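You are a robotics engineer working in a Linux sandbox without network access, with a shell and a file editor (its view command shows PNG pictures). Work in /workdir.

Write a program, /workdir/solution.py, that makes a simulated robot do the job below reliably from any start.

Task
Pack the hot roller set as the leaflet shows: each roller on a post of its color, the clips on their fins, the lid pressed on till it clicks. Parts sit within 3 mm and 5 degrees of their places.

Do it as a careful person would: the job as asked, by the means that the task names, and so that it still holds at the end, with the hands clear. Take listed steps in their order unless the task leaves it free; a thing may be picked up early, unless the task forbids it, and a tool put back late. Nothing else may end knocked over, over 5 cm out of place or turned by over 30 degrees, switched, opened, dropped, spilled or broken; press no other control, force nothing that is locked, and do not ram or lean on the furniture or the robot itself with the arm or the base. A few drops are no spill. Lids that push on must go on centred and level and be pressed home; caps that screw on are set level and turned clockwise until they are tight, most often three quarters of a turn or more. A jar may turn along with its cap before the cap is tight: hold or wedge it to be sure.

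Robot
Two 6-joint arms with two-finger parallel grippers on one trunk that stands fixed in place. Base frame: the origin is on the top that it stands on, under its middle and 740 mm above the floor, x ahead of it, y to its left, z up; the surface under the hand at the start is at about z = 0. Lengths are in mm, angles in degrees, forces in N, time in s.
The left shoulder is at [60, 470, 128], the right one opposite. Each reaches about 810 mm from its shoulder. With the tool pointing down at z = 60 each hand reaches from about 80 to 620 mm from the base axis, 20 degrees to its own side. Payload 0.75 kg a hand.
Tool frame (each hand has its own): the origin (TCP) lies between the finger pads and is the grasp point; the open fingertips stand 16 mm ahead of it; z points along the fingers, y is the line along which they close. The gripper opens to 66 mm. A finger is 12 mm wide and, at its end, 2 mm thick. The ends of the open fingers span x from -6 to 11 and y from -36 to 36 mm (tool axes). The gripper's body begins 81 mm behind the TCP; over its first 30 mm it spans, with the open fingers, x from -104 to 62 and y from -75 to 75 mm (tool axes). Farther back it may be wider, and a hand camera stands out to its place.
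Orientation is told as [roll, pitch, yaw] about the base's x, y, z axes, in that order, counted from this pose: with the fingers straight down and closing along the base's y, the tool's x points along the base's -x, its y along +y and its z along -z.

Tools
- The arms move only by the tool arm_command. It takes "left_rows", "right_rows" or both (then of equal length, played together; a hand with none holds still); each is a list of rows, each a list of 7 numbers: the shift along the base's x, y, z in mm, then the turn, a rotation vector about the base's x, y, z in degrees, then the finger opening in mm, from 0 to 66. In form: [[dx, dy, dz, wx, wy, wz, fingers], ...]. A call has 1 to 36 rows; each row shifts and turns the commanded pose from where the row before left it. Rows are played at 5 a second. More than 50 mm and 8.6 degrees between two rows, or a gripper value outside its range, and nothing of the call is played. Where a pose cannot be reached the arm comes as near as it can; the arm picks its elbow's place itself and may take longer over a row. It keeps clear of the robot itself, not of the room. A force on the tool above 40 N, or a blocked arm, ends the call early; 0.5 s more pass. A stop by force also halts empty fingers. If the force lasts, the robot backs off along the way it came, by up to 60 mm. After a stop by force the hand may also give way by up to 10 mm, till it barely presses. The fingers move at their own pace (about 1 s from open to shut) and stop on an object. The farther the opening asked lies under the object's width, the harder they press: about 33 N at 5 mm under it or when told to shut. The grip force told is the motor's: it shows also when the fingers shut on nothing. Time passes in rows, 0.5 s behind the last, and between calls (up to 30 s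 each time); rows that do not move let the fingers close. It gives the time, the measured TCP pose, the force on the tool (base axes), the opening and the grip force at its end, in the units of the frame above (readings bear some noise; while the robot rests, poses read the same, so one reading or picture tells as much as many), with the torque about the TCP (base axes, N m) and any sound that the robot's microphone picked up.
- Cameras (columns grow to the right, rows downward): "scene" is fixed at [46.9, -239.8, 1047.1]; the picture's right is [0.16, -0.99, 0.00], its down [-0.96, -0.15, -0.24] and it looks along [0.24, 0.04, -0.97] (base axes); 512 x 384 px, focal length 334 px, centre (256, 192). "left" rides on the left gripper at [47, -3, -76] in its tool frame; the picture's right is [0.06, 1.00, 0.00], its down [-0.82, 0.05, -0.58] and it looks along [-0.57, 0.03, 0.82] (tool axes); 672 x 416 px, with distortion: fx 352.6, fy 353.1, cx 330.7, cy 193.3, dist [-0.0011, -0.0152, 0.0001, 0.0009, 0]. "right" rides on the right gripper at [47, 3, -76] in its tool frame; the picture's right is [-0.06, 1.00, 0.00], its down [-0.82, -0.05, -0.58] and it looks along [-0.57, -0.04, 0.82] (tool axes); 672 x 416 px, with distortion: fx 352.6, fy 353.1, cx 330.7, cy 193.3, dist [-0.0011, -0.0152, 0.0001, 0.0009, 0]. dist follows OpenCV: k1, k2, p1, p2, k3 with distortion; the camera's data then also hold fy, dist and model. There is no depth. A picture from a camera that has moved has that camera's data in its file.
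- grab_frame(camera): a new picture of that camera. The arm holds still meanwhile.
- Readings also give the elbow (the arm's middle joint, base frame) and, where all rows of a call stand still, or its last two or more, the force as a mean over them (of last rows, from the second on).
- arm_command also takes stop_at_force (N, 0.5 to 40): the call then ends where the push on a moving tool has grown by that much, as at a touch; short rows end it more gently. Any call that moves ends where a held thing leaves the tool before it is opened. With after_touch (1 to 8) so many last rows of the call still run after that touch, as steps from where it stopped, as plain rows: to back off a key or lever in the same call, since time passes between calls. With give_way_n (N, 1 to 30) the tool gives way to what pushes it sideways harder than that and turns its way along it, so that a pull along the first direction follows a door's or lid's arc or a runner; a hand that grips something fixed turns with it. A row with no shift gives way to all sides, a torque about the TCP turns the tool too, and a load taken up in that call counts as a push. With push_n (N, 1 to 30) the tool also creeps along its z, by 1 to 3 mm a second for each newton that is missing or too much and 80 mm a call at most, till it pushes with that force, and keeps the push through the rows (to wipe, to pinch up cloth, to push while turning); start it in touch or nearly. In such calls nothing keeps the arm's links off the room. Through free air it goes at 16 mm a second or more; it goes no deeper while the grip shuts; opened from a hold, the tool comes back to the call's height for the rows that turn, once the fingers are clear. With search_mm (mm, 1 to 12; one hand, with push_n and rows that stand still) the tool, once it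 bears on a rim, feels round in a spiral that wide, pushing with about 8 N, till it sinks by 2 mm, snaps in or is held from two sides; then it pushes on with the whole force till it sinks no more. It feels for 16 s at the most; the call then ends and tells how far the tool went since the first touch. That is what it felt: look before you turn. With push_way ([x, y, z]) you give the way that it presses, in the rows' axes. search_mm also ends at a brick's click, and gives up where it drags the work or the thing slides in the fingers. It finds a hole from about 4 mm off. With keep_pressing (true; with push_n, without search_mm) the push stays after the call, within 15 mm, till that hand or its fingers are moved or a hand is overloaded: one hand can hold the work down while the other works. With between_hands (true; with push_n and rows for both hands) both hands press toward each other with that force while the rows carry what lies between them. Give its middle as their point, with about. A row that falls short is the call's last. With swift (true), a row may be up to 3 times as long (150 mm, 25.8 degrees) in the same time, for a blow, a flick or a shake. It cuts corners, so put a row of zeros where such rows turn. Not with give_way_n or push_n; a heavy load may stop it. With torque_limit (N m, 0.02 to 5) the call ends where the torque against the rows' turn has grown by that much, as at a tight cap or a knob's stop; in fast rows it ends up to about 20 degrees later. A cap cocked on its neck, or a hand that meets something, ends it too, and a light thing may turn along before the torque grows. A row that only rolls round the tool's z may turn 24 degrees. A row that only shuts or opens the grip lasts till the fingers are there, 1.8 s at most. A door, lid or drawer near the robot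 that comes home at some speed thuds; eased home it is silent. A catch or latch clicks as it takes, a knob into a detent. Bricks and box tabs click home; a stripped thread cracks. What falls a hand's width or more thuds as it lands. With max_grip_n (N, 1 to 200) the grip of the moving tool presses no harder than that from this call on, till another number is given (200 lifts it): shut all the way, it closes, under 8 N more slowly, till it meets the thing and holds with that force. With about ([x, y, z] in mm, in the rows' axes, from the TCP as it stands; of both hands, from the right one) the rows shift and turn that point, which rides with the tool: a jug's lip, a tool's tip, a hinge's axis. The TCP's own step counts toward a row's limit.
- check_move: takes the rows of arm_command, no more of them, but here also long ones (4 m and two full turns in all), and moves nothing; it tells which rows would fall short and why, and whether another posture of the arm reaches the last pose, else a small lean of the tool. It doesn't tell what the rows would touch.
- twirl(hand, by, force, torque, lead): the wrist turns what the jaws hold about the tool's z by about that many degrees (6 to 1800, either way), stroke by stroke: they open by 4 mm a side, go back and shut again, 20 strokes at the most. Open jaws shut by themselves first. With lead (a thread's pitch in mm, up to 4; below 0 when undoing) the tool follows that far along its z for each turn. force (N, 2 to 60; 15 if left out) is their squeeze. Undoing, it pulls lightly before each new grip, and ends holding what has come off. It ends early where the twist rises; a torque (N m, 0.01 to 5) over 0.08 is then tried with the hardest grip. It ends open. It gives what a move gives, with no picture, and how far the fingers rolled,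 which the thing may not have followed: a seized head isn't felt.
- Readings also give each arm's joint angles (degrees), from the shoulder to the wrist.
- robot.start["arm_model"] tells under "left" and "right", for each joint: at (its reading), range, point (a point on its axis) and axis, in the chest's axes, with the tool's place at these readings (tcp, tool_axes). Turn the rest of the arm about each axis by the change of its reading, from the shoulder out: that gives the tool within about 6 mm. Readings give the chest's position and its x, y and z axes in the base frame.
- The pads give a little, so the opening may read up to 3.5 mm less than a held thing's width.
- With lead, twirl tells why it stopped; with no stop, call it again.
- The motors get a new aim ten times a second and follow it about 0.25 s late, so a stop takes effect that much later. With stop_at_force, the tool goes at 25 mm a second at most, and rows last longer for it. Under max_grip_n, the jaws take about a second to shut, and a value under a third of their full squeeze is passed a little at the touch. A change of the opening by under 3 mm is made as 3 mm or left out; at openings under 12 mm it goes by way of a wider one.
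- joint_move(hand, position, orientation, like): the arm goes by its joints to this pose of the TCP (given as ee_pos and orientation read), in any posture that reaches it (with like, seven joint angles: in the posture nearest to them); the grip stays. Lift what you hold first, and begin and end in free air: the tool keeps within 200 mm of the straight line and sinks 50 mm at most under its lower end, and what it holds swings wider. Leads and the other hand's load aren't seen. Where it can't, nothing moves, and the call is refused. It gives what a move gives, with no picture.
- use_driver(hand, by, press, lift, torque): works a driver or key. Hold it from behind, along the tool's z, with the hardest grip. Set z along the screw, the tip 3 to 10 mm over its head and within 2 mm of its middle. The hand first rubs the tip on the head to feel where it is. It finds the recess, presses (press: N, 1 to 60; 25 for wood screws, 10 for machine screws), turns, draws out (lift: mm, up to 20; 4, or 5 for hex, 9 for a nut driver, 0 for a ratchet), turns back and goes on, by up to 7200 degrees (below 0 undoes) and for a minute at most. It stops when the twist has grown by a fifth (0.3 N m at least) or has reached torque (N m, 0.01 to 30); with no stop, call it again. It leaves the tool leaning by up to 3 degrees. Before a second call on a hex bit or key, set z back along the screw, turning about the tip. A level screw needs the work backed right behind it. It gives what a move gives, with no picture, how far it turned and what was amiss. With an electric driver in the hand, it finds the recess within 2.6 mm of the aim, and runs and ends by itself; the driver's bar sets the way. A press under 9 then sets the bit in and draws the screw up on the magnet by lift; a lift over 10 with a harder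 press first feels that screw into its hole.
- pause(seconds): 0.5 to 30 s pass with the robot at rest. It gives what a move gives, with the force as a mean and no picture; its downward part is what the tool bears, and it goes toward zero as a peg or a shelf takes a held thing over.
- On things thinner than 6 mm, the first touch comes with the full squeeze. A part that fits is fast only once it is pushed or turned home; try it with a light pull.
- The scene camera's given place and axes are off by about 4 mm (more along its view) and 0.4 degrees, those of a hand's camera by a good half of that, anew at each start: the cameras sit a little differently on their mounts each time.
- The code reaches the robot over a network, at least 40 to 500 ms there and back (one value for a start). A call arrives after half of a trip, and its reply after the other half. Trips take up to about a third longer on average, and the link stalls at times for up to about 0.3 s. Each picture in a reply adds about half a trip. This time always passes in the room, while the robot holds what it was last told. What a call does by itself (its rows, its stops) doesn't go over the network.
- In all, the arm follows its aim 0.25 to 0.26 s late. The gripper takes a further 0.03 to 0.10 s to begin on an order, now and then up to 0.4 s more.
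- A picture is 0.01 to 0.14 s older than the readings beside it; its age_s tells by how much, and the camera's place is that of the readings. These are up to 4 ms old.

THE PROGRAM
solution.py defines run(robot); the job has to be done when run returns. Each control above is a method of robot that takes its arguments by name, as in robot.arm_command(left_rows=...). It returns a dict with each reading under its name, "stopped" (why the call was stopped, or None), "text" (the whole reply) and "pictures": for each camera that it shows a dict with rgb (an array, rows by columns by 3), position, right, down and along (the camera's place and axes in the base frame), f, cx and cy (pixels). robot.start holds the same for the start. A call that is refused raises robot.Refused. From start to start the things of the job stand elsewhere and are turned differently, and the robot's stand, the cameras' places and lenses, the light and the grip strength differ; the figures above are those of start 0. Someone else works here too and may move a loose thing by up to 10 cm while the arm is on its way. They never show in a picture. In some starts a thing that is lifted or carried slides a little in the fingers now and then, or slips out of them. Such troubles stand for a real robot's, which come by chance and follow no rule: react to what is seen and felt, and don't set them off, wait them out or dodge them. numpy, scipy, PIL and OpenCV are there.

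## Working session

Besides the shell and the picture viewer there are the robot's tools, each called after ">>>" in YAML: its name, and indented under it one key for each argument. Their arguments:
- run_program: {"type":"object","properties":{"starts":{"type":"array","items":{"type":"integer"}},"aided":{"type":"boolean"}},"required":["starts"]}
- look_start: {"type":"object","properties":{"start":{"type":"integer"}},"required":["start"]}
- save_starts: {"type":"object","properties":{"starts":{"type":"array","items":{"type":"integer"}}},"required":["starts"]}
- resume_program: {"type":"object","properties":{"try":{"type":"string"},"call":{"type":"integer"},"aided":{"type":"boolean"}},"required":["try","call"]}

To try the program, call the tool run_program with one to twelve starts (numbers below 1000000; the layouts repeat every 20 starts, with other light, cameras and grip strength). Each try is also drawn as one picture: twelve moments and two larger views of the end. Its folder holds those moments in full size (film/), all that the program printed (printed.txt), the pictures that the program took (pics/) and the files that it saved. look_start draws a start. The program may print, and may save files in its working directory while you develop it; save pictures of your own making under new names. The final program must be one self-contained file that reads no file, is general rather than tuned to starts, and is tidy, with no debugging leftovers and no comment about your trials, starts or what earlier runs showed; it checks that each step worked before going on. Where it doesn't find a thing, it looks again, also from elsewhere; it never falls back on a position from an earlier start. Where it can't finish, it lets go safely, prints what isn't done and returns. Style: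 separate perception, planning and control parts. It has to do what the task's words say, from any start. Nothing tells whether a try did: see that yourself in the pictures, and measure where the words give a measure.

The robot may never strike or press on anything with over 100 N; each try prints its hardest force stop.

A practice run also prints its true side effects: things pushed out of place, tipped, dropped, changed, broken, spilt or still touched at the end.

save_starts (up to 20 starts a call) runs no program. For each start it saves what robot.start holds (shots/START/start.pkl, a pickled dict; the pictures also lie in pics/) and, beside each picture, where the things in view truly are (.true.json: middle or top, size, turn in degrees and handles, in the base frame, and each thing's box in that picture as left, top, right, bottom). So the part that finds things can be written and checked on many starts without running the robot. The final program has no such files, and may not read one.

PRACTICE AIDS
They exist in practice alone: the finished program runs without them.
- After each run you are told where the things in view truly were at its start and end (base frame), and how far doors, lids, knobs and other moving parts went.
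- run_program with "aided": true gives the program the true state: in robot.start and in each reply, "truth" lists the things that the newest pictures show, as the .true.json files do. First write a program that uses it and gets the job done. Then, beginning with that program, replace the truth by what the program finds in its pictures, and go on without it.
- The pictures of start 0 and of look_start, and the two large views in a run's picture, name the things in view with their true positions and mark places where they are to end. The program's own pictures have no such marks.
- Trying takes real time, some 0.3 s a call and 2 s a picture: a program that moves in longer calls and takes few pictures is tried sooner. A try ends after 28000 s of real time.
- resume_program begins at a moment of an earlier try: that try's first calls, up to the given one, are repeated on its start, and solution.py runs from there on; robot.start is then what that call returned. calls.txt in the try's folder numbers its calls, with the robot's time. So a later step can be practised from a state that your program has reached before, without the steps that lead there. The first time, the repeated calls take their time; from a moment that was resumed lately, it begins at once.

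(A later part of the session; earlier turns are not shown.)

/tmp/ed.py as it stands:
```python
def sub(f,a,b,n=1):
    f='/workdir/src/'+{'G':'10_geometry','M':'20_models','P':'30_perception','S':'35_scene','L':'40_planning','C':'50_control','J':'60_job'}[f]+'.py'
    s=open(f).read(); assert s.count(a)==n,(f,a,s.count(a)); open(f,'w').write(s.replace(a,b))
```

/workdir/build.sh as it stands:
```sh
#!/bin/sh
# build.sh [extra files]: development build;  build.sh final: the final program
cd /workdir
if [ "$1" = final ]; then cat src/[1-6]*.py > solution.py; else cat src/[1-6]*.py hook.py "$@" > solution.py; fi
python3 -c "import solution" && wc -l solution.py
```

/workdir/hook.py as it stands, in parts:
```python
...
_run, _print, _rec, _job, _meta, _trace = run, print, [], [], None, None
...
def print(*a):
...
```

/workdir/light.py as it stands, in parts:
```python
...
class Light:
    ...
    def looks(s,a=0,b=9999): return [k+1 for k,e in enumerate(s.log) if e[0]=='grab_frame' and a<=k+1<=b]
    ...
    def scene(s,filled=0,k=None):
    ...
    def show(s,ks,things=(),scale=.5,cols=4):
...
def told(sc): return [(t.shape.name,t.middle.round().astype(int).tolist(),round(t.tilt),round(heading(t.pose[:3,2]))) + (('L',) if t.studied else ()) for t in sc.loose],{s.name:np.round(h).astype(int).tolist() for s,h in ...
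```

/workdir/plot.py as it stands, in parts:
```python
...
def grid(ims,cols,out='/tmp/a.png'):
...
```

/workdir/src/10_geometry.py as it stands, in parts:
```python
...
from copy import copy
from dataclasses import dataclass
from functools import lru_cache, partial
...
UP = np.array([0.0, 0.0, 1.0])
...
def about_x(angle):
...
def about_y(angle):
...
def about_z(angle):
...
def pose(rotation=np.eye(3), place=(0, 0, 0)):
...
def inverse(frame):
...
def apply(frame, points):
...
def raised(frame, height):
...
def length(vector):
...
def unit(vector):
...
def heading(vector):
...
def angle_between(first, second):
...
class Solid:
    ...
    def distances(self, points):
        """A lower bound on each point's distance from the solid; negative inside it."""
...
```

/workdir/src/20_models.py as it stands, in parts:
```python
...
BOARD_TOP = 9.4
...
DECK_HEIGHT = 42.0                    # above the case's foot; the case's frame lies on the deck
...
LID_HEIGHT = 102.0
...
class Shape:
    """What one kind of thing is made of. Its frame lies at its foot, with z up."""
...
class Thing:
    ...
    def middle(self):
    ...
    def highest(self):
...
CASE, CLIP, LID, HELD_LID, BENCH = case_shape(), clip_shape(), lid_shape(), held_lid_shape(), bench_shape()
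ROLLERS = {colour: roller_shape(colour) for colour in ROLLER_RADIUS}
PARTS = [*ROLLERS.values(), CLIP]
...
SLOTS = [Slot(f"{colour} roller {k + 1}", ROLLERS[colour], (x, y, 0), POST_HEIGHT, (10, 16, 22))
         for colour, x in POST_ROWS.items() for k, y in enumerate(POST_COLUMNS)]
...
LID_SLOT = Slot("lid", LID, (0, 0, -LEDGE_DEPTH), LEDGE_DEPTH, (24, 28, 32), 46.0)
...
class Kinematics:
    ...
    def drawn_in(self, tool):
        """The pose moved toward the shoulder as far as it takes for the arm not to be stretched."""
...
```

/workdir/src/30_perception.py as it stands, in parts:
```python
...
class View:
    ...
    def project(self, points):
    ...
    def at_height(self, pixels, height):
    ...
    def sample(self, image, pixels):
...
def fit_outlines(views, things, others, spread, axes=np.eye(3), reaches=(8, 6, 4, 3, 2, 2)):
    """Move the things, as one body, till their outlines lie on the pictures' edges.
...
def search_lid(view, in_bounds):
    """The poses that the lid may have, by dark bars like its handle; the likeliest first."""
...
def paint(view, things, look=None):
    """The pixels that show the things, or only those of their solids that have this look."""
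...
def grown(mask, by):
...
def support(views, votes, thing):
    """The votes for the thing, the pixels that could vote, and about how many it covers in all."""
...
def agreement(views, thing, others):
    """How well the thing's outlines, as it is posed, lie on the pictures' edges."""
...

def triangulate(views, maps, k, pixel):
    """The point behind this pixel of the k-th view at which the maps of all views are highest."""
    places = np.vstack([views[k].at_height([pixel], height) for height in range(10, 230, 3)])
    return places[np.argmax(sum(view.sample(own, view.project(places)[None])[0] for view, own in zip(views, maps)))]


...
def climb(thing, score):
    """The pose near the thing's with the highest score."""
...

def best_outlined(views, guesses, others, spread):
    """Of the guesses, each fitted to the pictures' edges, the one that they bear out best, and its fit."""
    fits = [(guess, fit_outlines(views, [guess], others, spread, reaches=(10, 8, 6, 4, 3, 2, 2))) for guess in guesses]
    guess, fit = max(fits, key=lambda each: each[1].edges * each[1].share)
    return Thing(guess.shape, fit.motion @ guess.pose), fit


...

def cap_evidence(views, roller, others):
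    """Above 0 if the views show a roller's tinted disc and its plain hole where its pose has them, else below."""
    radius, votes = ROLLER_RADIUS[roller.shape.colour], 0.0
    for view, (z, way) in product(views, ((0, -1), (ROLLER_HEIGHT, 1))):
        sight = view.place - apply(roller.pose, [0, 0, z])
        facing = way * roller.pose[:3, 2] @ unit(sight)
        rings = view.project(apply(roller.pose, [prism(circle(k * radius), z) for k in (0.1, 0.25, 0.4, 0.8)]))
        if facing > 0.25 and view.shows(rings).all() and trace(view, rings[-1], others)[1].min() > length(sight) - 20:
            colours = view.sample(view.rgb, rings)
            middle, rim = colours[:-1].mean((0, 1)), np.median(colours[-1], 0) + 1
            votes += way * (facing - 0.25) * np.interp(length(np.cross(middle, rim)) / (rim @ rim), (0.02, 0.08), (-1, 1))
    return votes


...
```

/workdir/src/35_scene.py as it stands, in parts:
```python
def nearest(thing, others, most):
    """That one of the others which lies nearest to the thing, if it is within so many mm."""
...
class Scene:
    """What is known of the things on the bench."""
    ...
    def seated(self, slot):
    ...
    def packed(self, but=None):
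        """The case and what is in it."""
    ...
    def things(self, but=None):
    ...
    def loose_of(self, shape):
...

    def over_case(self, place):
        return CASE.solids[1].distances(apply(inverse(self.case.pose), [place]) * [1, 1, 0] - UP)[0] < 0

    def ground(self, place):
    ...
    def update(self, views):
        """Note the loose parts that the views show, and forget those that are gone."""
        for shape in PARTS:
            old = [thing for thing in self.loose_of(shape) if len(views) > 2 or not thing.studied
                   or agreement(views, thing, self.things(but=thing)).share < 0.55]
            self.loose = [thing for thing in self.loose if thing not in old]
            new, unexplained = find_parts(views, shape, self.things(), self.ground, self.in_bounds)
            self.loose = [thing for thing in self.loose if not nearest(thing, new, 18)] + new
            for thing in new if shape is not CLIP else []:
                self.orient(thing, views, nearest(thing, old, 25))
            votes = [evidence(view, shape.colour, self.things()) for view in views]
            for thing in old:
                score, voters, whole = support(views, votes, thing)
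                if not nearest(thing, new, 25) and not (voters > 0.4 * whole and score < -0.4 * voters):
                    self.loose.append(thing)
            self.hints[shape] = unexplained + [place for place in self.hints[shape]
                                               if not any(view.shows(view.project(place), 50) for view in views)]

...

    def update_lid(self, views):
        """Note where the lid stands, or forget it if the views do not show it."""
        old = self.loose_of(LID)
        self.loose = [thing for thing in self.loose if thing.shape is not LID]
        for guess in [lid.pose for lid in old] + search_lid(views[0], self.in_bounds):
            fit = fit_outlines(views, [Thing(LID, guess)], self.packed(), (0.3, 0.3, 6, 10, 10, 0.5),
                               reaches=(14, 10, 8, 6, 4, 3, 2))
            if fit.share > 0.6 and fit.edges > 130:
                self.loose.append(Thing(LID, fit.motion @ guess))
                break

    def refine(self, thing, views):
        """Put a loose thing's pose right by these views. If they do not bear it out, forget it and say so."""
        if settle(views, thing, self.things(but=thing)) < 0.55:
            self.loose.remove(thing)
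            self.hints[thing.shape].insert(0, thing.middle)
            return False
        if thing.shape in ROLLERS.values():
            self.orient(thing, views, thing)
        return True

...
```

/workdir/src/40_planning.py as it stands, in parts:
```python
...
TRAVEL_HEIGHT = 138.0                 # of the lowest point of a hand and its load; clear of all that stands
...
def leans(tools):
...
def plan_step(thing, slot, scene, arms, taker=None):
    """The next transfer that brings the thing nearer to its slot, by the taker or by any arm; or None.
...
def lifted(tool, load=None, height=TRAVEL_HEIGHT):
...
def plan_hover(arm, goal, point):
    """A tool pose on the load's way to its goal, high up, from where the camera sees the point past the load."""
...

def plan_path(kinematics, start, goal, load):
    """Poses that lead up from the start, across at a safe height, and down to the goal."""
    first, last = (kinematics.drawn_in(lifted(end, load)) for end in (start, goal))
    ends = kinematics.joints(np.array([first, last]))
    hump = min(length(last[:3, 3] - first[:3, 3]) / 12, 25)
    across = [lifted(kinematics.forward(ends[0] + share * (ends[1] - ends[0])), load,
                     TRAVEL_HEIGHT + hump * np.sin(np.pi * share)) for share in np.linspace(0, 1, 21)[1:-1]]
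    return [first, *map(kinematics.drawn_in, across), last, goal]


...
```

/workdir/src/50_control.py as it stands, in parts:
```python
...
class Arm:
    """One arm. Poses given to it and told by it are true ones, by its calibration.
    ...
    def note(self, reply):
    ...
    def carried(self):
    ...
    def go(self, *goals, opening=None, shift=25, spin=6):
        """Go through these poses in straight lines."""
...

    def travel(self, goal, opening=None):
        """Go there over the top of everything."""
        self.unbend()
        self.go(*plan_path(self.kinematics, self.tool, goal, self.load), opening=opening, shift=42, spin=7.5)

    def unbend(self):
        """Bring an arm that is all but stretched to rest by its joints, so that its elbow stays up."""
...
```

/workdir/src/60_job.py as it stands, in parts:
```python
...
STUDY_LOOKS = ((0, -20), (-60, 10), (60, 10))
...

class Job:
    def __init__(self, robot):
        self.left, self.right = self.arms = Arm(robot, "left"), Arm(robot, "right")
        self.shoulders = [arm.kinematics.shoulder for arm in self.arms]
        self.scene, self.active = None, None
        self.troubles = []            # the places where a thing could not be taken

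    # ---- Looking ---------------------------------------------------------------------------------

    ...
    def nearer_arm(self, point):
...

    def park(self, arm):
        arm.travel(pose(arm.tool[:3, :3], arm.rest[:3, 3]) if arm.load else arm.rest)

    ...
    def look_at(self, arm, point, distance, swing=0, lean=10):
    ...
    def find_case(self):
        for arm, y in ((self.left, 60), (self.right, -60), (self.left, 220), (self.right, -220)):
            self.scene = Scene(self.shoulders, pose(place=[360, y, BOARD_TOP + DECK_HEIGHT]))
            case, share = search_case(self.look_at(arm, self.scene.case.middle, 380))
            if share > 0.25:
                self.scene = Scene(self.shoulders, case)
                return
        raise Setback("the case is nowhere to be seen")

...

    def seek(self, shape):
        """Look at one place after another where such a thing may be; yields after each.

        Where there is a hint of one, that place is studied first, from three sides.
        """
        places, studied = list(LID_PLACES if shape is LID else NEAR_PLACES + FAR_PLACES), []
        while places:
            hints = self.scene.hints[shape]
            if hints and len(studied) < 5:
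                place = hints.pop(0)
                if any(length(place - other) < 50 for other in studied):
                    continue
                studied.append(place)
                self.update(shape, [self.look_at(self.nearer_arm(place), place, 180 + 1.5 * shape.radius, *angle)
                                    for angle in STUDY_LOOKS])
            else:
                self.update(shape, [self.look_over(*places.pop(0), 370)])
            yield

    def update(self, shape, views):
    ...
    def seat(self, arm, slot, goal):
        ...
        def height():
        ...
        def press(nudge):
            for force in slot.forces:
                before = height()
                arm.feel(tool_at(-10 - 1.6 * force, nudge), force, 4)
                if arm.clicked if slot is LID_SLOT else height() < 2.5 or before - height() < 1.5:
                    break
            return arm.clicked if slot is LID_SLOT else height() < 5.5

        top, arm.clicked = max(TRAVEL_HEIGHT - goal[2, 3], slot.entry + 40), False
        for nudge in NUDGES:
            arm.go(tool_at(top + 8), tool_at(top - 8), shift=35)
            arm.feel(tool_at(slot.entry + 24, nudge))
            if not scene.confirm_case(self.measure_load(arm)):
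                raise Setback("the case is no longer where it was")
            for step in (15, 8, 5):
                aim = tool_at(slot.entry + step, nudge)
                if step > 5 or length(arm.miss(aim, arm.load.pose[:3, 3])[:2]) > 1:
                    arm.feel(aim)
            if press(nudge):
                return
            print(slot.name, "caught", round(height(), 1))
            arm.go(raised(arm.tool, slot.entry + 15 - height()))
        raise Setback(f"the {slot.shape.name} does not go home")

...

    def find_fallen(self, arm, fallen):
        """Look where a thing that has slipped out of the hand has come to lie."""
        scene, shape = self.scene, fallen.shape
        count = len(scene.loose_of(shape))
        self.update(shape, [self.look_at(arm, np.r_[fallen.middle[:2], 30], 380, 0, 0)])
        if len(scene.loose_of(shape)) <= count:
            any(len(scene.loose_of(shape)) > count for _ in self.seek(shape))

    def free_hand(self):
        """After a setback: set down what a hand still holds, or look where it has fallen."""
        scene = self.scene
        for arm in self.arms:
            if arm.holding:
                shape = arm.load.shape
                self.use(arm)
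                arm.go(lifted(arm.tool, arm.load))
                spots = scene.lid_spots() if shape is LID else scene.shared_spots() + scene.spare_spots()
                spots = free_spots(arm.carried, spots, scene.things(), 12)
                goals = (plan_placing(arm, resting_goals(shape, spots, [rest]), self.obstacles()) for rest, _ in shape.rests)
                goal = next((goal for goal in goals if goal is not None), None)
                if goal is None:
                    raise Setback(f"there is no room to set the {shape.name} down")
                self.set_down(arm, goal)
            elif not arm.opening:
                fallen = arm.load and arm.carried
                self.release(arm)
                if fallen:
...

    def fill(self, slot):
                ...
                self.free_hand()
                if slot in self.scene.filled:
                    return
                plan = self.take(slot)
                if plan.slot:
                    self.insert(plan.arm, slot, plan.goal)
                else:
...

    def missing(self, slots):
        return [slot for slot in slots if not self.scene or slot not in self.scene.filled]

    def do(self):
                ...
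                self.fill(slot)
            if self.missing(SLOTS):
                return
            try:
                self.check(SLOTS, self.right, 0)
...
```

```bash
cd /workdir && for n in 141 142 143 144 145 146 147 148 149 152; do echo "== $n"; grep -v "^#[0-9]* t " runs/018_start$n/printed.txt | cut -c1-110 | tail -n 9; done
```

```text
== 141
#453 DROP clip [287. -20. 167.]
#454 clip 2: the clip slipped out of the hand
#555 DROP clip [ 333. -171.  173.]
#556 clip 3: the clip slipped out of the hand
#578 clip 3: the clip is no longer where it was
#595 clip 3: the clip slipped out of the hand
#664 clip 3: no clip is within reach
#706 clip 3: no clip is within reach
#708 Not in place: clip 3, lid
== 142
#811 clip 3: the clip is no longer where it was
#831 clip 3: the clip is no longer where it was
#851 clip 3: the clip is no longer where it was
#869 clip 3: the clip is no longer where it was
#889 clip 3: the clip is no longer where it was
#905 clip 3: the clip is no longer where it was
#925 clip 3: the clip is no longer where it was
#943 clip 3: the clip is no longer where it was
#945 Not in place: teal roller 3, clip 3, lid
== 143
#123 DROP purple roller [ 429. -223.  196.]
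#124 purple roller 1: the purple roller slipped out of the hand
#241 purple roller 3: no purple roller is within reach
#293 purple roller 3: no purple roller is within reach
#305 DROP pink roller [ 290. -143.  184.]
#306 pink roller 1: the pink roller slipped out of the hand
#510 Not in place: purple roller 3, lid
== 144
#637 pink roller 3: the pink roller cannot be taken as it lies
#645 pink roller 3: the pink roller cannot be taken as it lies
#657 pink roller 3: the pink roller cannot be taken as it lies
#669 pink roller 3: the pink roller cannot be taken as it lies
#681 pink roller 3: the pink roller cannot be taken as it lies
#693 pink roller 3: the pink roller cannot be taken as it lies
#788 clip 2: the clip cannot be put in as it sits in the hand
#829 clip 2: the clip cannot be put in as it sits in the hand
#906 Not in place: pink roller 3, lid
== 145
#393 clip 3: the clip is no longer where it was
#438 clip 3 caught 10.8
#464 DROP lid [361. 217. 199.]
#465 lid: the lid slipped out of the hand
#479 lid: the lid is no longer where it was
#496 lid: no lid is within reach
#507 lid: the lid is no longer where it was
#524 lid: no lid is within reach
#526 Not in place: lid
== 146
#63 teal roller 1 caught 5.6
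#134 DROP purple roller [ 348. -190.  184.]
#135 purple roller 1: the purple roller slipped out of the hand
#197 DROP purple roller [ 337. -172.  190.]
#198 purple roller 3: the purple roller slipped out of the hand
#257 DROP pink roller [ 394. -197.  194.]
#258 pink roller 1: the pink roller slipped out of the hand
#619 Not in place: pink roller 3, lid
== 147
#273 pink roller 1: the pink roller slipped out of the hand
#312 DROP pink roller [ 293. -108.  182.]
#313 pink roller 2: the pink roller slipped out of the hand
#371 pink roller 3: the pink roller cannot be taken as it lies
#406 pink roller 3: no pink roller is within reach
#431 pink roller 3: the pink roller cannot be taken as it lies
#466 pink roller 3: no pink roller is within reach
#519 clip 3: the clip is no longer where it was
#570 Not in place: pink roller 3, lid
== 148
#178 DROP teal roller [264. 103. 193.]
#179 teal roller 3: the teal roller slipped out of the hand
#186 teal roller 3: the left arm was not able to get there
#503 pink roller 2: the pink roller slipped out of the hand
#790 DROP lid [354. 202. 200.]
#791 lid: the lid slipped out of the hand
#826 lid: no lid is within reach
#842 lid: no lid is within reach
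#844 Not in place: lid
== 149
#561 purple roller 3: the purple roller cannot be taken as it lies
#601 purple roller 3: the purple roller cannot be taken as it lies
#642 purple roller 3: no purple roller is within reach
#684 purple roller 3: no purple roller is within reach
#766 DROP clip [339. -77. 166.]
#767 clip 1: the clip slipped out of the hand
#865 clip 3: no clip is within reach
#901 clip 3: no clip is within reach
#903 Not in place: purple roller 3, clip 3, lid
== 152
#687 pink roller 3: the right arm was not able to get there
#696 pink roller 3: the right arm was not able to get there
#732 DROP pink roller [ 350. -198.  187.]
#733 pink roller 3: the pink roller slipped out of the hand
#794 DROP clip [342. -76. 167.]
#795 clip 2: the clip slipped out of the hand
#888 clip 3: no clip is within reach
#954 clip 3: no clip is within reach
#956 Not in place: clip 3, lid
```

```bash
cd /workdir && cat /tmp/q6.py; history 2>/dev/null | tail -3; ls -t /tmp/*.py | head -20; cat > /tmp/q9.py <<'EOF'
exec(open('/workdir/light.py').read())
l=Light('018_start145'); print(l.looks(455,530)); l2=Light('018_start148'); print(l2.looks(785,845))
grid(l.show(l.looks(464,510)[:8],cols=0)+l2.show(l2.looks(790,845)[:8],cols=0),4)
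EOF
python3 /tmp/q9.py
```

```text
exec(open('/workdir/light.py').read())
import time
_el=explain_leaning
def explain_leaning(*a):
    t,f=_el(*a); print('   leaning?',t.shape.name,t.middle.round(),round(t.tilt),f.edges,round(f.share,2)); TRIED.append(t); return t,f
ims=[]
for spec in sys.argv[1:]:
    n,filled,*sets=spec.split(':'); l=Light('018_start'+n)
    for ks in sets:
        ks=list(map(int,ks.split(','))); sc=l.scene(eval(filled)); vs=[l.view(k) for k in ks]; t0=time.time(); TRIED=[]; sc.update(vs)
        print(n,ks,round(time.time()-t0),*told(sc))
        for t in ([t for t in sc.loose if sc.over_case(t.middle)]+TRIED+sc.loose)[:1]: ims+=[crop(v,t,[t],200,others=sc.things(but=t)) for v in vs]
if ims: grid(ims,6)
/tmp/pl.py
/tmp/e3.py
/tmp/e2.py
/tmp/e1.py
/tmp/q8.py
/tmp/q7.py
/tmp/q6.py
/tmp/e7.py
/tmp/q5.py
/tmp/e6.py
/tmp/e5.py
/tmp/q4.py
/tmp/e4.py
/tmp/q3.py
/tmp/pl2.py
/tmp/q2.py
/tmp/q1.py
/tmp/s1.py
/tmp/r2.py
/tmp/r3.py
[455, 457, 459, 469, 471, 473, 475, 477, 479, 481, 483, 485, 487, 490, 493, 496, 499, 501, 503, 505, 507, 509, 511, 513, 515, 518, 521, 524]
[785, 795, 797, 799, 801, 803, 805, 807, 810, 813, 815, 817, 819, 821, 823, 826, 829, 831, 833, 835, 837, 839, 842]
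```

View /tmp/a.png

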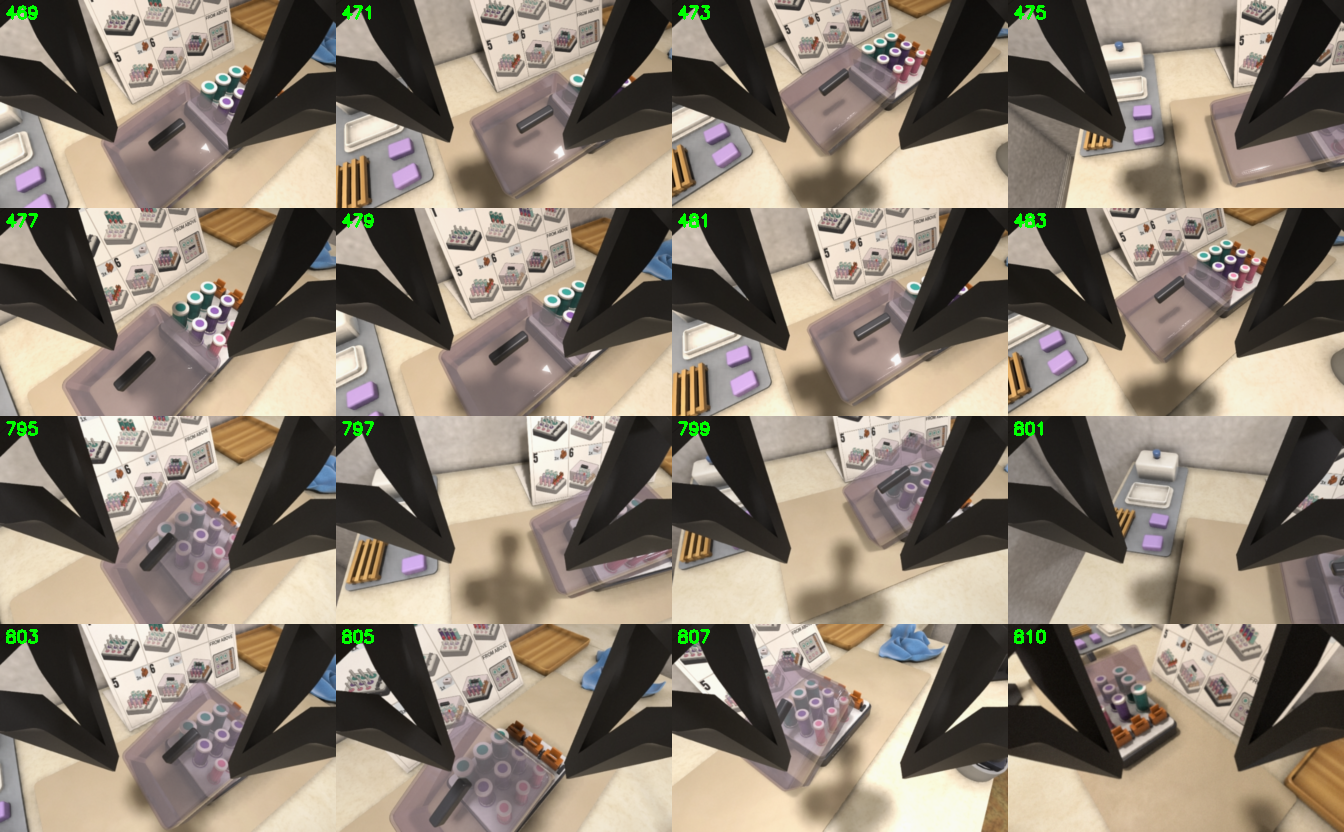

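```bash
cd /workdir && cat > /tmp/e4.py <<'EOF'
exec(open('/tmp/ed.py').read())
sub('P','''def cap_evidence(views''','''def explain_lid(views, level, others):
    """The pose of a lid that may lean on something, from views of several sides, and its fit.

    level is the pose in which a lid that stood level would look so in the first view.
    """
    votes = [np.interp(view.rgb.mean(2) / np.median(view.rgb), (0.4, 0.6), (1, -1)).astype(np.float32) * ~view.hidden
             for view in views]
    pixel = views[0].project(Thing(HANDLE, level).middle)
    place = triangulate(views, [cv2.GaussianBlur(own, (0, 0), 4) for own in votes], 0, pixel, BOARD_TOP + LID_HEIGHT - 20)

    def score(thing):
        return support(views, votes, thing)[0]

    def around(shape, axes, middle):
        return Thing(shape, pose(axes, middle - axes @ HANDLE.middle))

    handle = climb(max((around(HANDLE, level[:3, :3] @ about_z(yaw) @ about_x(pitch), place)
                        for yaw in range(-30, 31, 10) for pitch in range(-40, 41, 10)), key=score), score)
    across = unit(np.cross(handle.pose[:3, 1], UP))
    axes = np.column_stack([across, handle.pose[:3, 1], np.cross(across, handle.pose[:3, 1])])
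    return best_outlined(views, [around(LID, axes @ about_y(roll), handle.middle) for roll in range(-40, 41, 8)],
                         others, (6, 6, 6, 5, 5, 5))


def cap_evidence(views''')
sub('P','''def triangulate(views, maps, k, pixel):''','''def triangulate(views, maps, k, pixel, lowest=10):''')
sub('P','for height in range(10, 230, 3)])','for height in np.arange(lowest, 230, 3)])')
sub('M','''ROLLERS = {colour''','''HANDLE = Shape("handle", "dark", LID.solids[1:])
ROLLERS = {colour''')
a=open('/workdir/src/35_scene.py').read()
i=a.index('    def update_lid(self'); j=a.index('    def refine(self')
a=a[:i]+'''    def update_lid(self, views):
        """Note where the lid stands, or forget it if the views do not show it. Three also show one that leans."""
        old, levels = self.loose_of(LID), search_lid(views[0], self.in_bounds)
        self.loose = [thing for thing in self.loose if thing not in old]
        self.hints[LID] = [Thing(LID, level).middle for level in levels[:1]]
        found = []
        for guess in old + [Thing(LID, level) for level in levels]:
            spread = (2, 2, 2, 3, 3, 3) if guess.studied else (0.3, 0.3, 6, 10, 10, 0.5)
            fit = fit_outlines(views, [guess], self.packed(), spread, reaches=(14, 10, 8, 6, 4, 3, 2))
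            found.append((Thing(LID, fit.motion @ guess.pose, guess.studied), fit))
        for level in levels[:2] if len(views) > 2 else []:
            found.append(explain_lid(views, level, self.packed()))
            found[-1][0].studied = True
        found = [(fit.edges * fit.share, lid) for lid, fit in found if fit.share > 0.6 and fit.edges > 130]
        self.loose += [max(found, key=lambda each: each[0])[1]] if found else []

'''+a[j:]
open('/workdir/src/35_scene.py','w').write(a)
EOF
python3 /tmp/e4.py; cat > /tmp/q9.py <<'EOF'
exec(open('/workdir/light.py').read())
import time
ims=[]
_el=explain_lid
def explain_lid(*a):
    t,f=_el(*a); print('   lean?',t.middle.round(),round(t.tilt,1),f.edges,round(f.share,2)); T.append(t); return t,f
for n,sets in ((145,((469,471,473),(477,483,485),(479,475,487))),(148,((795,797,799),(803,805,807),(799,805,810)))):
    l=Light(f'018_start{n}')
    for ks in sets:
        sc=l.scene(12); t0=time.time(); T=[]; sc.update_lid([l.view(k) for k in ks]); print(n,ks,*told(sc),round(time.time()-t0))
        ims+=l.show(ks,sc.loose or T[:1],.33,0)
        if sc.loose:
            print('  single',[ (k,round(agreement([l.view(k)],sc.loose[0],sc.packed()).share,2)) for k in ks])
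            p=plan_step(sc.loose[0],LID_SLOT,sc,l.job.arms); print('  plan',p and (p.arm.side,round(p.cost),p.slot and 'slot',leans(p.thing.pose@p.grip).round(),sc.loose[0].highest.round()))
grid(ims,6)
EOF
python3 /tmp/q9.py
```

```text
   lean? [381. 101.  85.] 29.7 96 0.23
   lean? [512. -56. 136.] 44.6 66 0.3
145 (469, 471, 473) [] {'lid': [[382, 70, 60]]} 3
   lean? [363. 219.  77.] 13.4 452 0.68
   lean? [403.  60.  60.] 23.4 98 0.31
145 (477, 483, 485) [('lid', [363, 219, 77], 13, 78, 'L')] {'lid': [[370, 230, 60]]} 3
  single [(477, 0.85), (483, 0.86), (485, 0.84)]
  plan ('left', 4, 'slot', np.float64(15.0), np.float64(135.0))
   lean? [365. 220.  68.] 10.9 517 0.8
   lean? [384. 103.  70.] 61.2 76 0.25
145 (479, 475, 487) [('lid', [365, 220, 68], 11, 67, 'L')] {'lid': [[370, 228, 60]]} 3
  single [(479, 0.74), (475, 0.94), (487, 0.83)]
  plan ('left', 5, 'slot', np.float64(40.0), np.float64(124.0))
   lean? [364. 251.  87.] 22.7 125 0.23
   lean? [ 472. -105.   48.] 31.1 42 0.45
148 (795, 797, 799) [] {'lid': [[375, 230, 60]]} 2
   lean? [368. 207.  81.] 36.9 260 0.45
   lean? [ 529. -100.   50.] 31.4 99 0.28
148 (803, 805, 807) [] {'lid': [[375, 228, 60]]} 3
   lean? [408. 316. 181.] 46.4 78 0.26
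   lean? [320. 337. 177.] 65.1 43 0.2
148 (799, 805, 810) [] {'lid': [[535, 292, 60]]} 2
```

View /tmp/a.png

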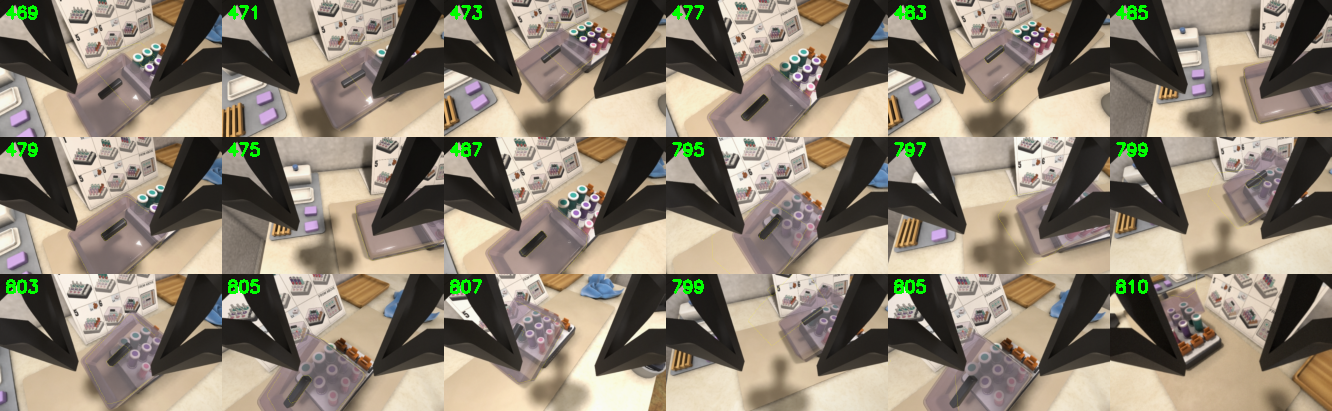

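```bash
cd /workdir && cat > /tmp/e5.py <<'EOF'
exec(open('/tmp/ed.py').read())
a=open('/workdir/src/30_perception.py').read()
i=a.index('def explain_lid('); j=a.index('def cap_evidence(')
a=a[:i]+'''def darkness(view, known):
    """For each pixel: up to 1 where it is darker than what lies around it, -1 where not, 0 where it cannot tell."""
    light = np.log(view.rgb.mean(2) + 10)
    around = cv2.morphologyEx(light, cv2.MORPH_CLOSE, cv2.getStructuringElement(cv2.MORPH_ELLIPSE, (45, 45)))
    votes = np.interp(around - light, (0.2, 0.5), (-1, 1)) - 2 * np.any(list(view.colours.values()), axis=0)
    votes[view.hidden | (grown(paint(view, known, "dark"), 3) & (votes > 0))] = 0
    return np.maximum(votes, -1).astype(np.float32)


def search_handle(views, near, known):
    """The likeliest poses of the lid's handle, however it is tilted, from views of several sides."""
    votes = [darkness(view, known) for view in views]
    steps, heights = np.arange(-180, 181, 4), BOARD_TOP + LID_HEIGHT + np.arange(-20, 90, 4)
    places = np.stack(np.meshgrid(near[0] + steps, near[1] + steps, heights), -1).reshape(len(steps), -1, 3)
    scores = sum(view.sample(cv2.GaussianBlur(own, (0, 0), 6), view.project(places)) for view, own in zip(views, votes))

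    def score(thing):
        return support(views, votes, thing)[0]

    handles = []
    for _ in range(4):
        place = places.reshape(-1, 3)[scores.argmax()]
        scores[np.linalg.norm(places - place, axis=-1) < 35] = -np.inf
        turns = (about_z(yaw) @ about_x(pitch) for yaw in range(0, 180, 15) for pitch in range(-45, 46, 15))
        handle = max((Thing(HANDLE, pose(axes, place - axes @ HANDLE.middle)) for axes in turns), key=score)
        handles.append(climb(climb(climb(handle, score), score), score))
    return sorted(handles, key=score, reverse=True)


def explain_lid(views, handle, others):
    """The pose of a lid that may lean on something, from where its handle is, and its fit."""
    along = handle.pose[:3, 1]
    axes = about_z(heading(along) - 90) @ about_x(90 - angle_between(along, UP))
    turns = (axes @ about_y(roll) for roll in range(-40, 41, 8))
    guesses = [Thing(LID, pose(each, handle.middle - each @ HANDLE.middle), studied=True) for each in turns]
    return best_outlined(views, guesses, others, (6, 6, 6, 5, 5, 5))


'''+a[j:]
open('/workdir/src/30_perception.py','w').write(a)
sub('P','''def triangulate(views, maps, k, pixel, lowest=10):''','''def triangulate(views, maps, k, pixel):''')
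sub('P','for height in np.arange(lowest, 230, 3)])','for height in range(10, 230, 3)])')
sub('P','return Thing(guess.shape, fit.motion @ guess.pose), fit','return replace(guess, pose=fit.motion @ guess.pose), fit')
sub('G','from dataclasses import dataclass','from dataclasses import dataclass, replace')
a=open('/workdir/src/35_scene.py').read()
i=a.index('    def update_lid(self'); j=a.index('    def refine(self')
a=a[:i]+'''    def update_lid(self, views):
        """Note where the lid stands, or forget it if the views do not show it. Three also show one that leans."""
        old, levels = self.loose_of(LID), [Thing(LID, level) for level in search_lid(views[0], self.in_bounds)]
        self.loose = [thing for thing in self.loose if thing not in old]
        self.hints[LID], found = [lid.middle for lid in levels[:1]], []
        for lid in old + levels:
            spread = (2, 2, 2, 3, 3, 3) if lid.studied else (0.3, 0.3, 6, 10, 10, 0.5)
            found.append(best_outlined(views, [lid], self.packed(), spread, (14, 10, 8, 6, 4, 3, 2)))
        if len(views) > 2:
            middle = views[0].at_height([views[0].size / 2], LID_HEIGHT)[0]
            found += [explain_lid(views, handle, self.packed()) for handle in search_handle(views, middle, self.packed())[:2]]
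        found = [(fit.edges * fit.share, lid) for lid, fit in found if fit.share > 0.6 and fit.edges > 130]
        self.loose += [max(found, key=lambda each: each[0])[1]] if found else []

'''+a[j:]
open('/workdir/src/35_scene.py','w').write(a)
sub('P','def best_outlined(views, guesses, others, spread):','def best_outlined(views, guesses, others, spread, reaches=(10, 8, 6, 4, 3, 2, 2)):')
sub('P','others, spread, reaches=(10, 8, 6, 4, 3, 2, 2))) for guess in guesses]','others, spread, reaches=reaches)) for guess in guesses]')
EOF
python3 /tmp/e5.py; cat > /tmp/q9.py <<'EOF'
exec(open('/workdir/light.py').read())
import time
ims=[]
_el=explain_lid
def explain_lid(*a):
    t,f=_el(*a); print('   handle',a[1].middle.round(),a[1].pose[:3,1],'lean?',t.middle.round(),round(t.tilt,1),f.edges,round(f.share,2)); T.append(t); return t,f
for n,sets in ((145,((469,471,473),(477,483,485))),(148,((795,797,799),(803,805,807),(799,805,810),(795,799,805)))):
    l=Light(f'018_start{n}')
    for ks in sets:
        sc=l.scene(12); t0=time.time(); T=[]; sc.update_lid([l.view(k) for k in ks]); print(n,ks,*told(sc),round(time.time()-t0))
        if ks[0] in(469,795,803) and ks[2]!=805:
            ims+=l.show(ks,sc.loose or T[:1],.5,0); ims.append(cv2.resize(np.dstack([(127+127*darkness(l.view(ks[0]),sc.packed())[::-1,::-1]).astype(np.uint8)]*3),None,fx=.5,fy=.5))
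        if sc.loose:
            print('  single',[ (k,round(agreement([l.view(k)],sc.loose[0],sc.packed()).share,2)) for k in ks])
            p=plan_step(sc.loose[0],LID_SLOT,sc,l.job.arms); print('  plan',p and (p.arm.side,round(p.cost),p.slot and 'slot',leans(p.thing.pose@p.grip).round(),sc.loose[0].highest.round()))
grid(ims,4)
EOF
python3 /tmp/q9.py
```

```text
   handle [368. 228. 110.] [-0.14 -0.85  0.51] lean? [362. 222.  79.] 12.0 619 0.82
   handle [355. 235. 136.] [-0.15  0.98  0.11] lean? [363. 222.  76.] 10.5 568 0.79
145 (469, 471, 473) [('lid', [362, 222, 79], 12, 80, 'L')] {'lid': [[382, 70, 60]]} 5
  single [(469, 0.91), (471, 0.95), (473, 0.88)]
  plan ('left', 4, 'slot', np.float64(15.0), np.float64(135.0))
   handle [367. 227. 112.] [-0.17  0.97  0.19] lean? [364. 226.  72.] 4.3 284 0.44
   handle [367. 229. 115.] [-0.14 -0.85  0.51] lean? [363. 219.  77.] 13.7 447 0.67
145 (477, 483, 485) [('lid', [363, 219, 77], 14, 78, 'L')] {'lid': [[370, 230, 60]]} 5
  single [(477, 0.85), (483, 0.85), (485, 0.81)]
  plan ('left', 4, 'slot', np.float64(15.0), np.float64(135.0))
   handle [359. 233. 138.] [-0.16  0.96 -0.24] lean? [359. 212.  99.] 24.4 363 0.62
   handle [375. 207. 114.] [-0.18 -0.61  0.77] lean? [343. 190.  91.] 62.0 142 0.34
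148 (795, 797, 799) [('lid', [359, 212, 99], 24, 83, 'L')] {'lid': [[375, 230, 60]]} 5
  single [(795, 0.71), (797, 0.7), (799, 0.65)]
  plan ('left', 2, 'slot', np.float64(15.0), np.float64(174.0))
   handle [351. 238. 154.] [-0.06  0.92 -0.39] lean? [357. 214. 107.] 29.6 507 0.72
   handle [359. 229. 141.] [-0.32  0.92  0.23] lean? [362. 232.  83.] 5.7 201 0.35
148 (803, 805, 807) [('lid', [357, 214, 107], 30, 89, 'L')] {'lid': [[375, 228, 60]]} 5
  single [(803, 0.81), (805, 0.71), (807, 0.71)]
  plan ('left', 2, 'slot', np.float64(20.0), np.float64(187.0))
   handle [355. 237. 147.] [-0.03  0.87 -0.49] lean? [359. 216. 106.] 31.3 340 0.63
   handle [359. 235. 140.] [-0.08  0.91 -0.41] lean? [357. 214. 106.] 28.6 332 0.66
148 (799, 805, 810) [('lid', [357, 214, 106], 29, 88, 'L')] {'lid': [[535, 292, 60]]} 5
  single [(799, 0.79), (805, 0.71), (810, 0.59)]
  plan ('left', 2, 'slot', np.float64(20.0), np.float64(186.0))
   handle [359. 234. 138.] [-0.24  0.97  0.02] lean? [360. 234.  91.] 2.3 236 0.37
   handle [351. 238. 154.] [-0.2   0.98 -0.05] lean? [356. 227.  98.] 14.1 267 0.38
148 (795, 799, 805) [] {'lid': [[375, 230, 60]]} 5
```

View /tmp/a.png

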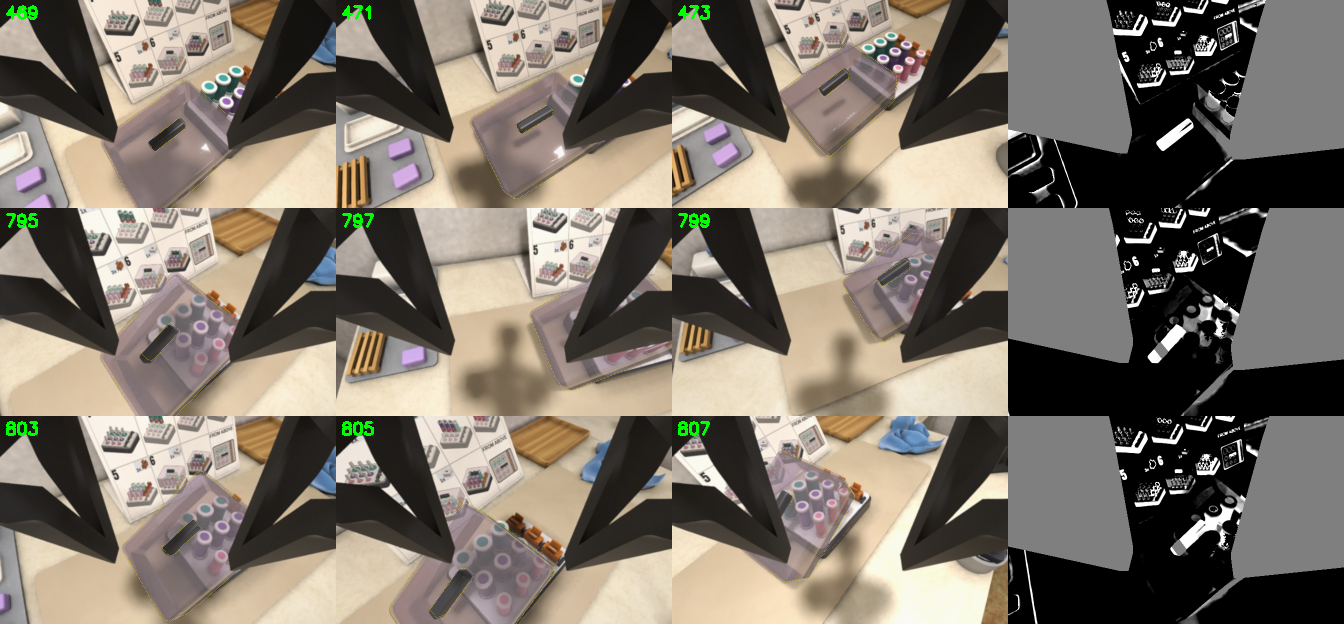

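```bash
cd /workdir && cat > /tmp/e6.py <<'EOF'
exec(open('/tmp/ed.py').read())
a=open('/workdir/src/30_perception.py').read()
i=a.index('def explain_lid('); j=a.index('def cap_evidence(')
a=a[:i]+'''def explain_lid(views, handle, others):
    """The pose of a lid that may lean on something, from where its handle is, and its fit."""
    level, spread = about_z(heading(handle.pose[:3, 1]) - 90), (6, 6, 6, 5, 5, 5)
    turns = [[level @ about_x(pitch) @ about_y(roll) for roll in range(-36, 37, 12)] for pitch in range(-40, 41, 10)]
    guesses = [[Thing(LID, pose(axes, handle.middle - axes @ HANDLE.middle), studied=True) for axes in row] for row in turns]
    return best_outlined(views, [best_outlined(views, row, others, spread, (14, 10, 5))[0] for row in guesses], others, spread)


'''+a[j:]
open('/workdir/src/30_perception.py','w').write(a)
sub('P','handles.append(climb(climb(climb(handle, score), score), score))','handles.append(climb(handle, score))')
EOF
python3 /tmp/e6.py; python3 /tmp/q9.py
```

```text
   handle [368. 228. 110.] [-0.14 -0.82  0.55] lean? [362. 222.  79.] 11.9 616 0.81
   handle [355. 235. 136.] [-0.15  0.97  0.21] lean? [362. 222.  79.] 11.9 616 0.81
145 (469, 471, 473) [('lid', [362, 222, 79], 12, 80, 'L')] {'lid': [[382, 70, 60]]} 8
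  single [(469, 0.87), (471, 0.95), (473, 0.88)]
  plan ('left', 4, 'slot', np.float64(15.0), np.float64(135.0))
   handle [367. 227. 112.] [-0.17  0.94  0.28] lean? [362. 222.  80.] 10.5 453 0.68
   handle [367. 229. 115.] [-0.14 -0.85  0.51] lean? [362. 222.  80.] 10.6 451 0.67
145 (477, 483, 485) [('lid', [362, 222, 80], 11, 81, 'L')] {'lid': [[370, 230, 60]]} 7
  single [(477, 0.88), (483, 0.85), (485, 0.79)]
  plan ('left', 4, 'slot', np.float64(20.0), np.float64(136.0))
   handle [359. 230. 140.] [-0.22  0.98 -0.03] lean? [357. 214. 106.] 27.9 443 0.74
   handle [375. 207. 114.] [-0.18 -0.52  0.83] lean? [360. 211.  99.] 25.5 267 0.45
148 (795, 797, 799) [('lid', [357, 214, 106], 28, 88, 'L')] {'lid': [[375, 230, 60]]} 8
  single [(795, 0.83), (797, 0.77), (799, 0.76)]
  plan ('left', 2, 'slot', np.float64(15.0), np.float64(184.0))
   handle [351. 238. 154.] [-0.06  0.92 -0.39] lean? [357. 214. 107.] 29.7 508 0.72
   handle [359. 229. 141.] [-0.33  0.91  0.27] lean? [357. 214. 107.] 29.6 506 0.71
148 (803, 805, 807) [('lid', [357, 214, 107], 30, 89, 'L')] {'lid': [[375, 228, 60]]} 9
  single [(803, 0.8), (805, 0.71), (807, 0.72)]
  plan ('left', 2, 'slot', np.float64(20.0), np.float64(187.0))
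   handle [355. 235. 147.] [-0.03  0.92 -0.4 ] lean? [357. 214. 107.] 28.6 335 0.67
   handle [359. 230. 141.] [-0.01  0.89 -0.45] lean? [357. 214. 106.] 28.7 329 0.66
148 (799, 805, 810) [('lid', [357, 214, 107], 29, 88, 'L')] {'lid': [[535, 292, 60]]} 8
  single [(799, 0.77), (805, 0.7), (810, 0.64)]
  plan ('left', 2, 'slot', np.float64(20.0), np.float64(186.0))
   handle [359. 234. 138.] [-0.29  0.94  0.17] lean? [357. 214. 106.] 28.7 524 0.74
   handle [351. 239. 153.] [-0.2   0.98 -0.05] lean? [357. 214. 106.] 28.7 519 0.73
148 (795, 799, 805) [('lid', [357, 214, 106], 29, 88, 'L')] {'lid': [[375, 230, 60]]} 9
  single [(795, 0.81), (799, 0.78), (805, 0.7)]
  plan ('left', 2, 'slot', np.float64(20.0), np.float64(186.0))
```

```bash
cd /workdir && cat > /tmp/e7.py <<'EOF'
exec(open('/tmp/ed.py').read())
import re
sub('S','middle = views[0].at_height([views[0].size / 2], LID_HEIGHT)[0]','middle = np.mean([view.at_height([view.size / 2], LID_HEIGHT)[0] for view in views], axis=0)')
sub('S','''    def over_case(self, place):''','''    def skyline(self):
        return max(thing.highest for thing in self.things())

    def over_case(self, place):''')
sub('S','''            self.hints[shape] = unexplained + [place''','''            unexplained = [place for place in unexplained
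                           if all(length(place - lid.middle) > LID.radius for lid in self.loose_of(LID))]
            self.hints[shape] = unexplained + [place''')
sub('L','def plan_path(kinematics, start, goal, load):\n    """Poses that lead up from the start, across at a safe height, and down to the goal."""','def plan_path(kinematics, start, goal, load, height):\n    """Poses that lead up from the start, across at this height, and down to the goal."""')
sub('L','kinematics.drawn_in(lifted(end, load)) for end','kinematics.drawn_in(lifted(end, load, height)) for end')
sub('L','TRAVEL_HEIGHT + hump * np.sin','height + hump * np.sin')
sub('C','''    def travel(self, goal, opening=None):
        """Go there over the top of everything."""
        self.unbend()
        self.go(*plan_path(self.kinematics, self.tool, goal, self.load), opening=opening, shift=42, spin=7.5)''','''    def travel(self, goal, height, opening=None):
        """Go there, keeping the hand and its load above this height on the way."""
        self.unbend()
        self.go(*plan_path(self.kinematics, self.tool, goal, self.load, height), opening=opening, shift=42, spin=7.5)''')
a=open('/workdir/src/60_job.py').read()
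a=a.replace('arm.travel(','self.travel(arm, ')
open('/workdir/src/60_job.py','w').write(a)
sub('J','''    def park(self, arm):''','''    def travel(self, arm, goal, opening=None):
        arm.travel(goal, max(TRAVEL_HEIGHT, self.scene.skyline() + 20), opening)

    def park(self, arm):''')
sub('J','''        self.scene, self.active = None, None
''','''        self.scene, self.active = Scene(self.shoulders, likely_case(0)), None
        self.blockages = []           # the places in the case where something may lie in the way
''')
sub('J','pose(place=[360, y, BOARD_TOP + DECK_HEIGHT]))','likely_case(y))')
sub('J','''class Job:''','''def likely_case(y):
    return pose(place=[360, y, BOARD_TOP + DECK_HEIGHT])


class Job:''')
sub('J','if not self.scene or slot not in self.scene.filled]','if slot not in self.scene.filled]')
sub('J','''                self.update(shape, [self.look_at(self.nearer_arm(place), place, 180 + 1.5 * shape.radius, *angle)
                                    for angle in STUDY_LOOKS])
''','''                self.study(shape, place)
''')
sub('J','''    def seek(self, shape):''','''    def study(self, shape, place):
        """Look at the place from three sides."""
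        arm = self.nearer_arm(place)
        self.update(shape, [self.look_at(arm, place, 215 + 1.1 * shape.radius, *angle) for angle in STUDY_LOOKS])

    def seek(self, shape):''')
sub('J','that place is studied first, from three sides.','that place is studied first.')
a=open('/workdir/src/60_job.py').read()
i=a.index('    def find_fallen('); j=a.index('    def free_hand(')
a=a[:i]+'''    def find_fallen(self, arm, fallen):
        """Look where a thing that has slipped out of the hand has come to lie; at the case, it may lean."""
        scene, shape, below = self.scene, fallen.shape, np.r_[fallen.middle[:2], 50]
        before = scene.loose_of(shape)

        def found():
            return [thing for thing in scene.loose_of(shape) if not nearest(thing, before, 25)]

        self.update(shape, [self.look_at(arm, below, 380, 0, 0)])
        for thing in found():
            if scene.from_case(thing.middle) < shape.radius:
                self.study(shape, thing.middle)
        if not found():
            scene.hints[shape] += [below, scene.case.middle + 30 * UP]
            any(found() for _ in self.seek(shape))

'''+a[j:]
open('/workdir/src/60_job.py','w').write(a)
sub('S','''    def over_case(self, place):
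        return CASE.solids[1].distances(apply(inverse(self.case.pose), [place]) * [1, 1, 0] - UP)[0] < 0
''','''    def from_case(self, place):
        """How far beside the case's deck the place is; negative over it."""
        return CASE.solids[1].distances(apply(inverse(self.case.pose), [place]) * [1, 1, 0] - UP)[0]

    def over_case(self, place):
        return self.from_case(place) < 0
''')
sub('J','''        top, arm.clicked = max(TRAVEL_HEIGHT - goal[2, 3], slot.entry + 40), False
''','''        top, arm.clicked, halfway = max(TRAVEL_HEIGHT - goal[2, 3], slot.entry + 40), False, 0
''')
sub('J','''            arm.go(raised(arm.tool, slot.entry + 15 - height()))
        raise Setback''','''            halfway += 9 < height() < slot.entry - 9
            arm.go(raised(arm.tool, slot.entry + 15 - height()))
            if halfway == 2:
                break
        self.blockages += [scene.seated(slot).middle] if slot is not LID_SLOT else []
        raise Setback''')
sub('J','''                if slot in self.scene.filled:
                    return
''','''                if slot in self.scene.filled:
                    return
                while self.blockages:
                    self.study(slot.shape, self.blockages.pop())
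''')
sub('J','self.travel(arm, plan_hover(arm, goal, scene.case.middle))','self.travel(arm, plan_hover(arm, goal, (scene.seated(slot) if slot.shape is CLIP else scene.case).middle))')
sub('J','''            if self.missing(SLOTS):
                return
''','''            if self.missing(SLOTS):
                continue
''')
EOF
python3 /tmp/e7.py; grep -n "travel(" src/*.py | cut -c1-170
cat > dev_lid.py <<'EOF'


def DEV(robot, drops=2):
    """the job as it is; then the lid is let fall on its way a few times"""
    rng = np.random.default_rng(int(abs(robot.start["right_ee_pos"][0]) * 10))
    armed, left = [False], [drops]
    send, insert = Arm.send, Job.insert

    def my_insert(job, arm, slot, goal):
        armed[0] = slot is LID_SLOT and left[0] > 0
        left[0] -= armed[0]
        return insert(job, arm, slot, goal)

    def my_send(arm, rows, **options):
        if armed[0] and arm.load and len(rows) <= 30:
            armed[0] = False
            k = max(2, int(len(rows) * min(1, rng.uniform(0.35, 1.3))))
            rest = (rows[k:] + [[0] * 7] * 2)[:2]
            arm.note(robot.arm_command(**{f"{arm.side}_rows": rows[:k] + [r[:6] + [min(arm.width + 20, 66)] for r in rest] + [[0] * 6 + [min(arm.width + 20, 66)]]}))
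            print("DROP", arm.load.shape.name, arm.carried.middle.round())
            return send(arm, [[0] * 7] * 2)
        return send(arm, rows, **options)

    Arm.send, Job.insert = my_send, my_insert
    _run(robot)
EOF
python3 -m pyflakes src/*.py 2>/dev/null | head -3; ./build.sh dev_lid.py
```

```text
src/50_control.py:126:    def travel(self, goal, height, opening=None):
src/60_job.py:39:    def travel(self, arm, goal, opening=None):
src/60_job.py:40:        arm.travel(goal, max(TRAVEL_HEIGHT, self.scene.skyline() + 20), opening)
src/60_job.py:43:        self.travel(arm, pose(arm.tool[:3, :3], arm.rest[:3, 3]) if arm.load else arm.rest)
src/60_job.py:55:        self.travel(arm, tool, FULL_OPENING)
src/60_job.py:206:            self.travel(arm, lifted(tool))
src/60_job.py:296:        self.travel(arm, plan_hover(arm, goal, (scene.seated(slot) if slot.shape is CLIP else scene.case).middle))
src/60_job.py:304:            self.travel(arm, lifted(arm.putting(goal), arm.load, TRAVEL_HEIGHT + 8))
src/60_job.py:336:            self.travel(arm, plan_hover(arm, goal, thing.middle))
src/60_job.py:340:            self.travel(arm, arm.putting(raised(goal, 75)))
2249 solution.py
```

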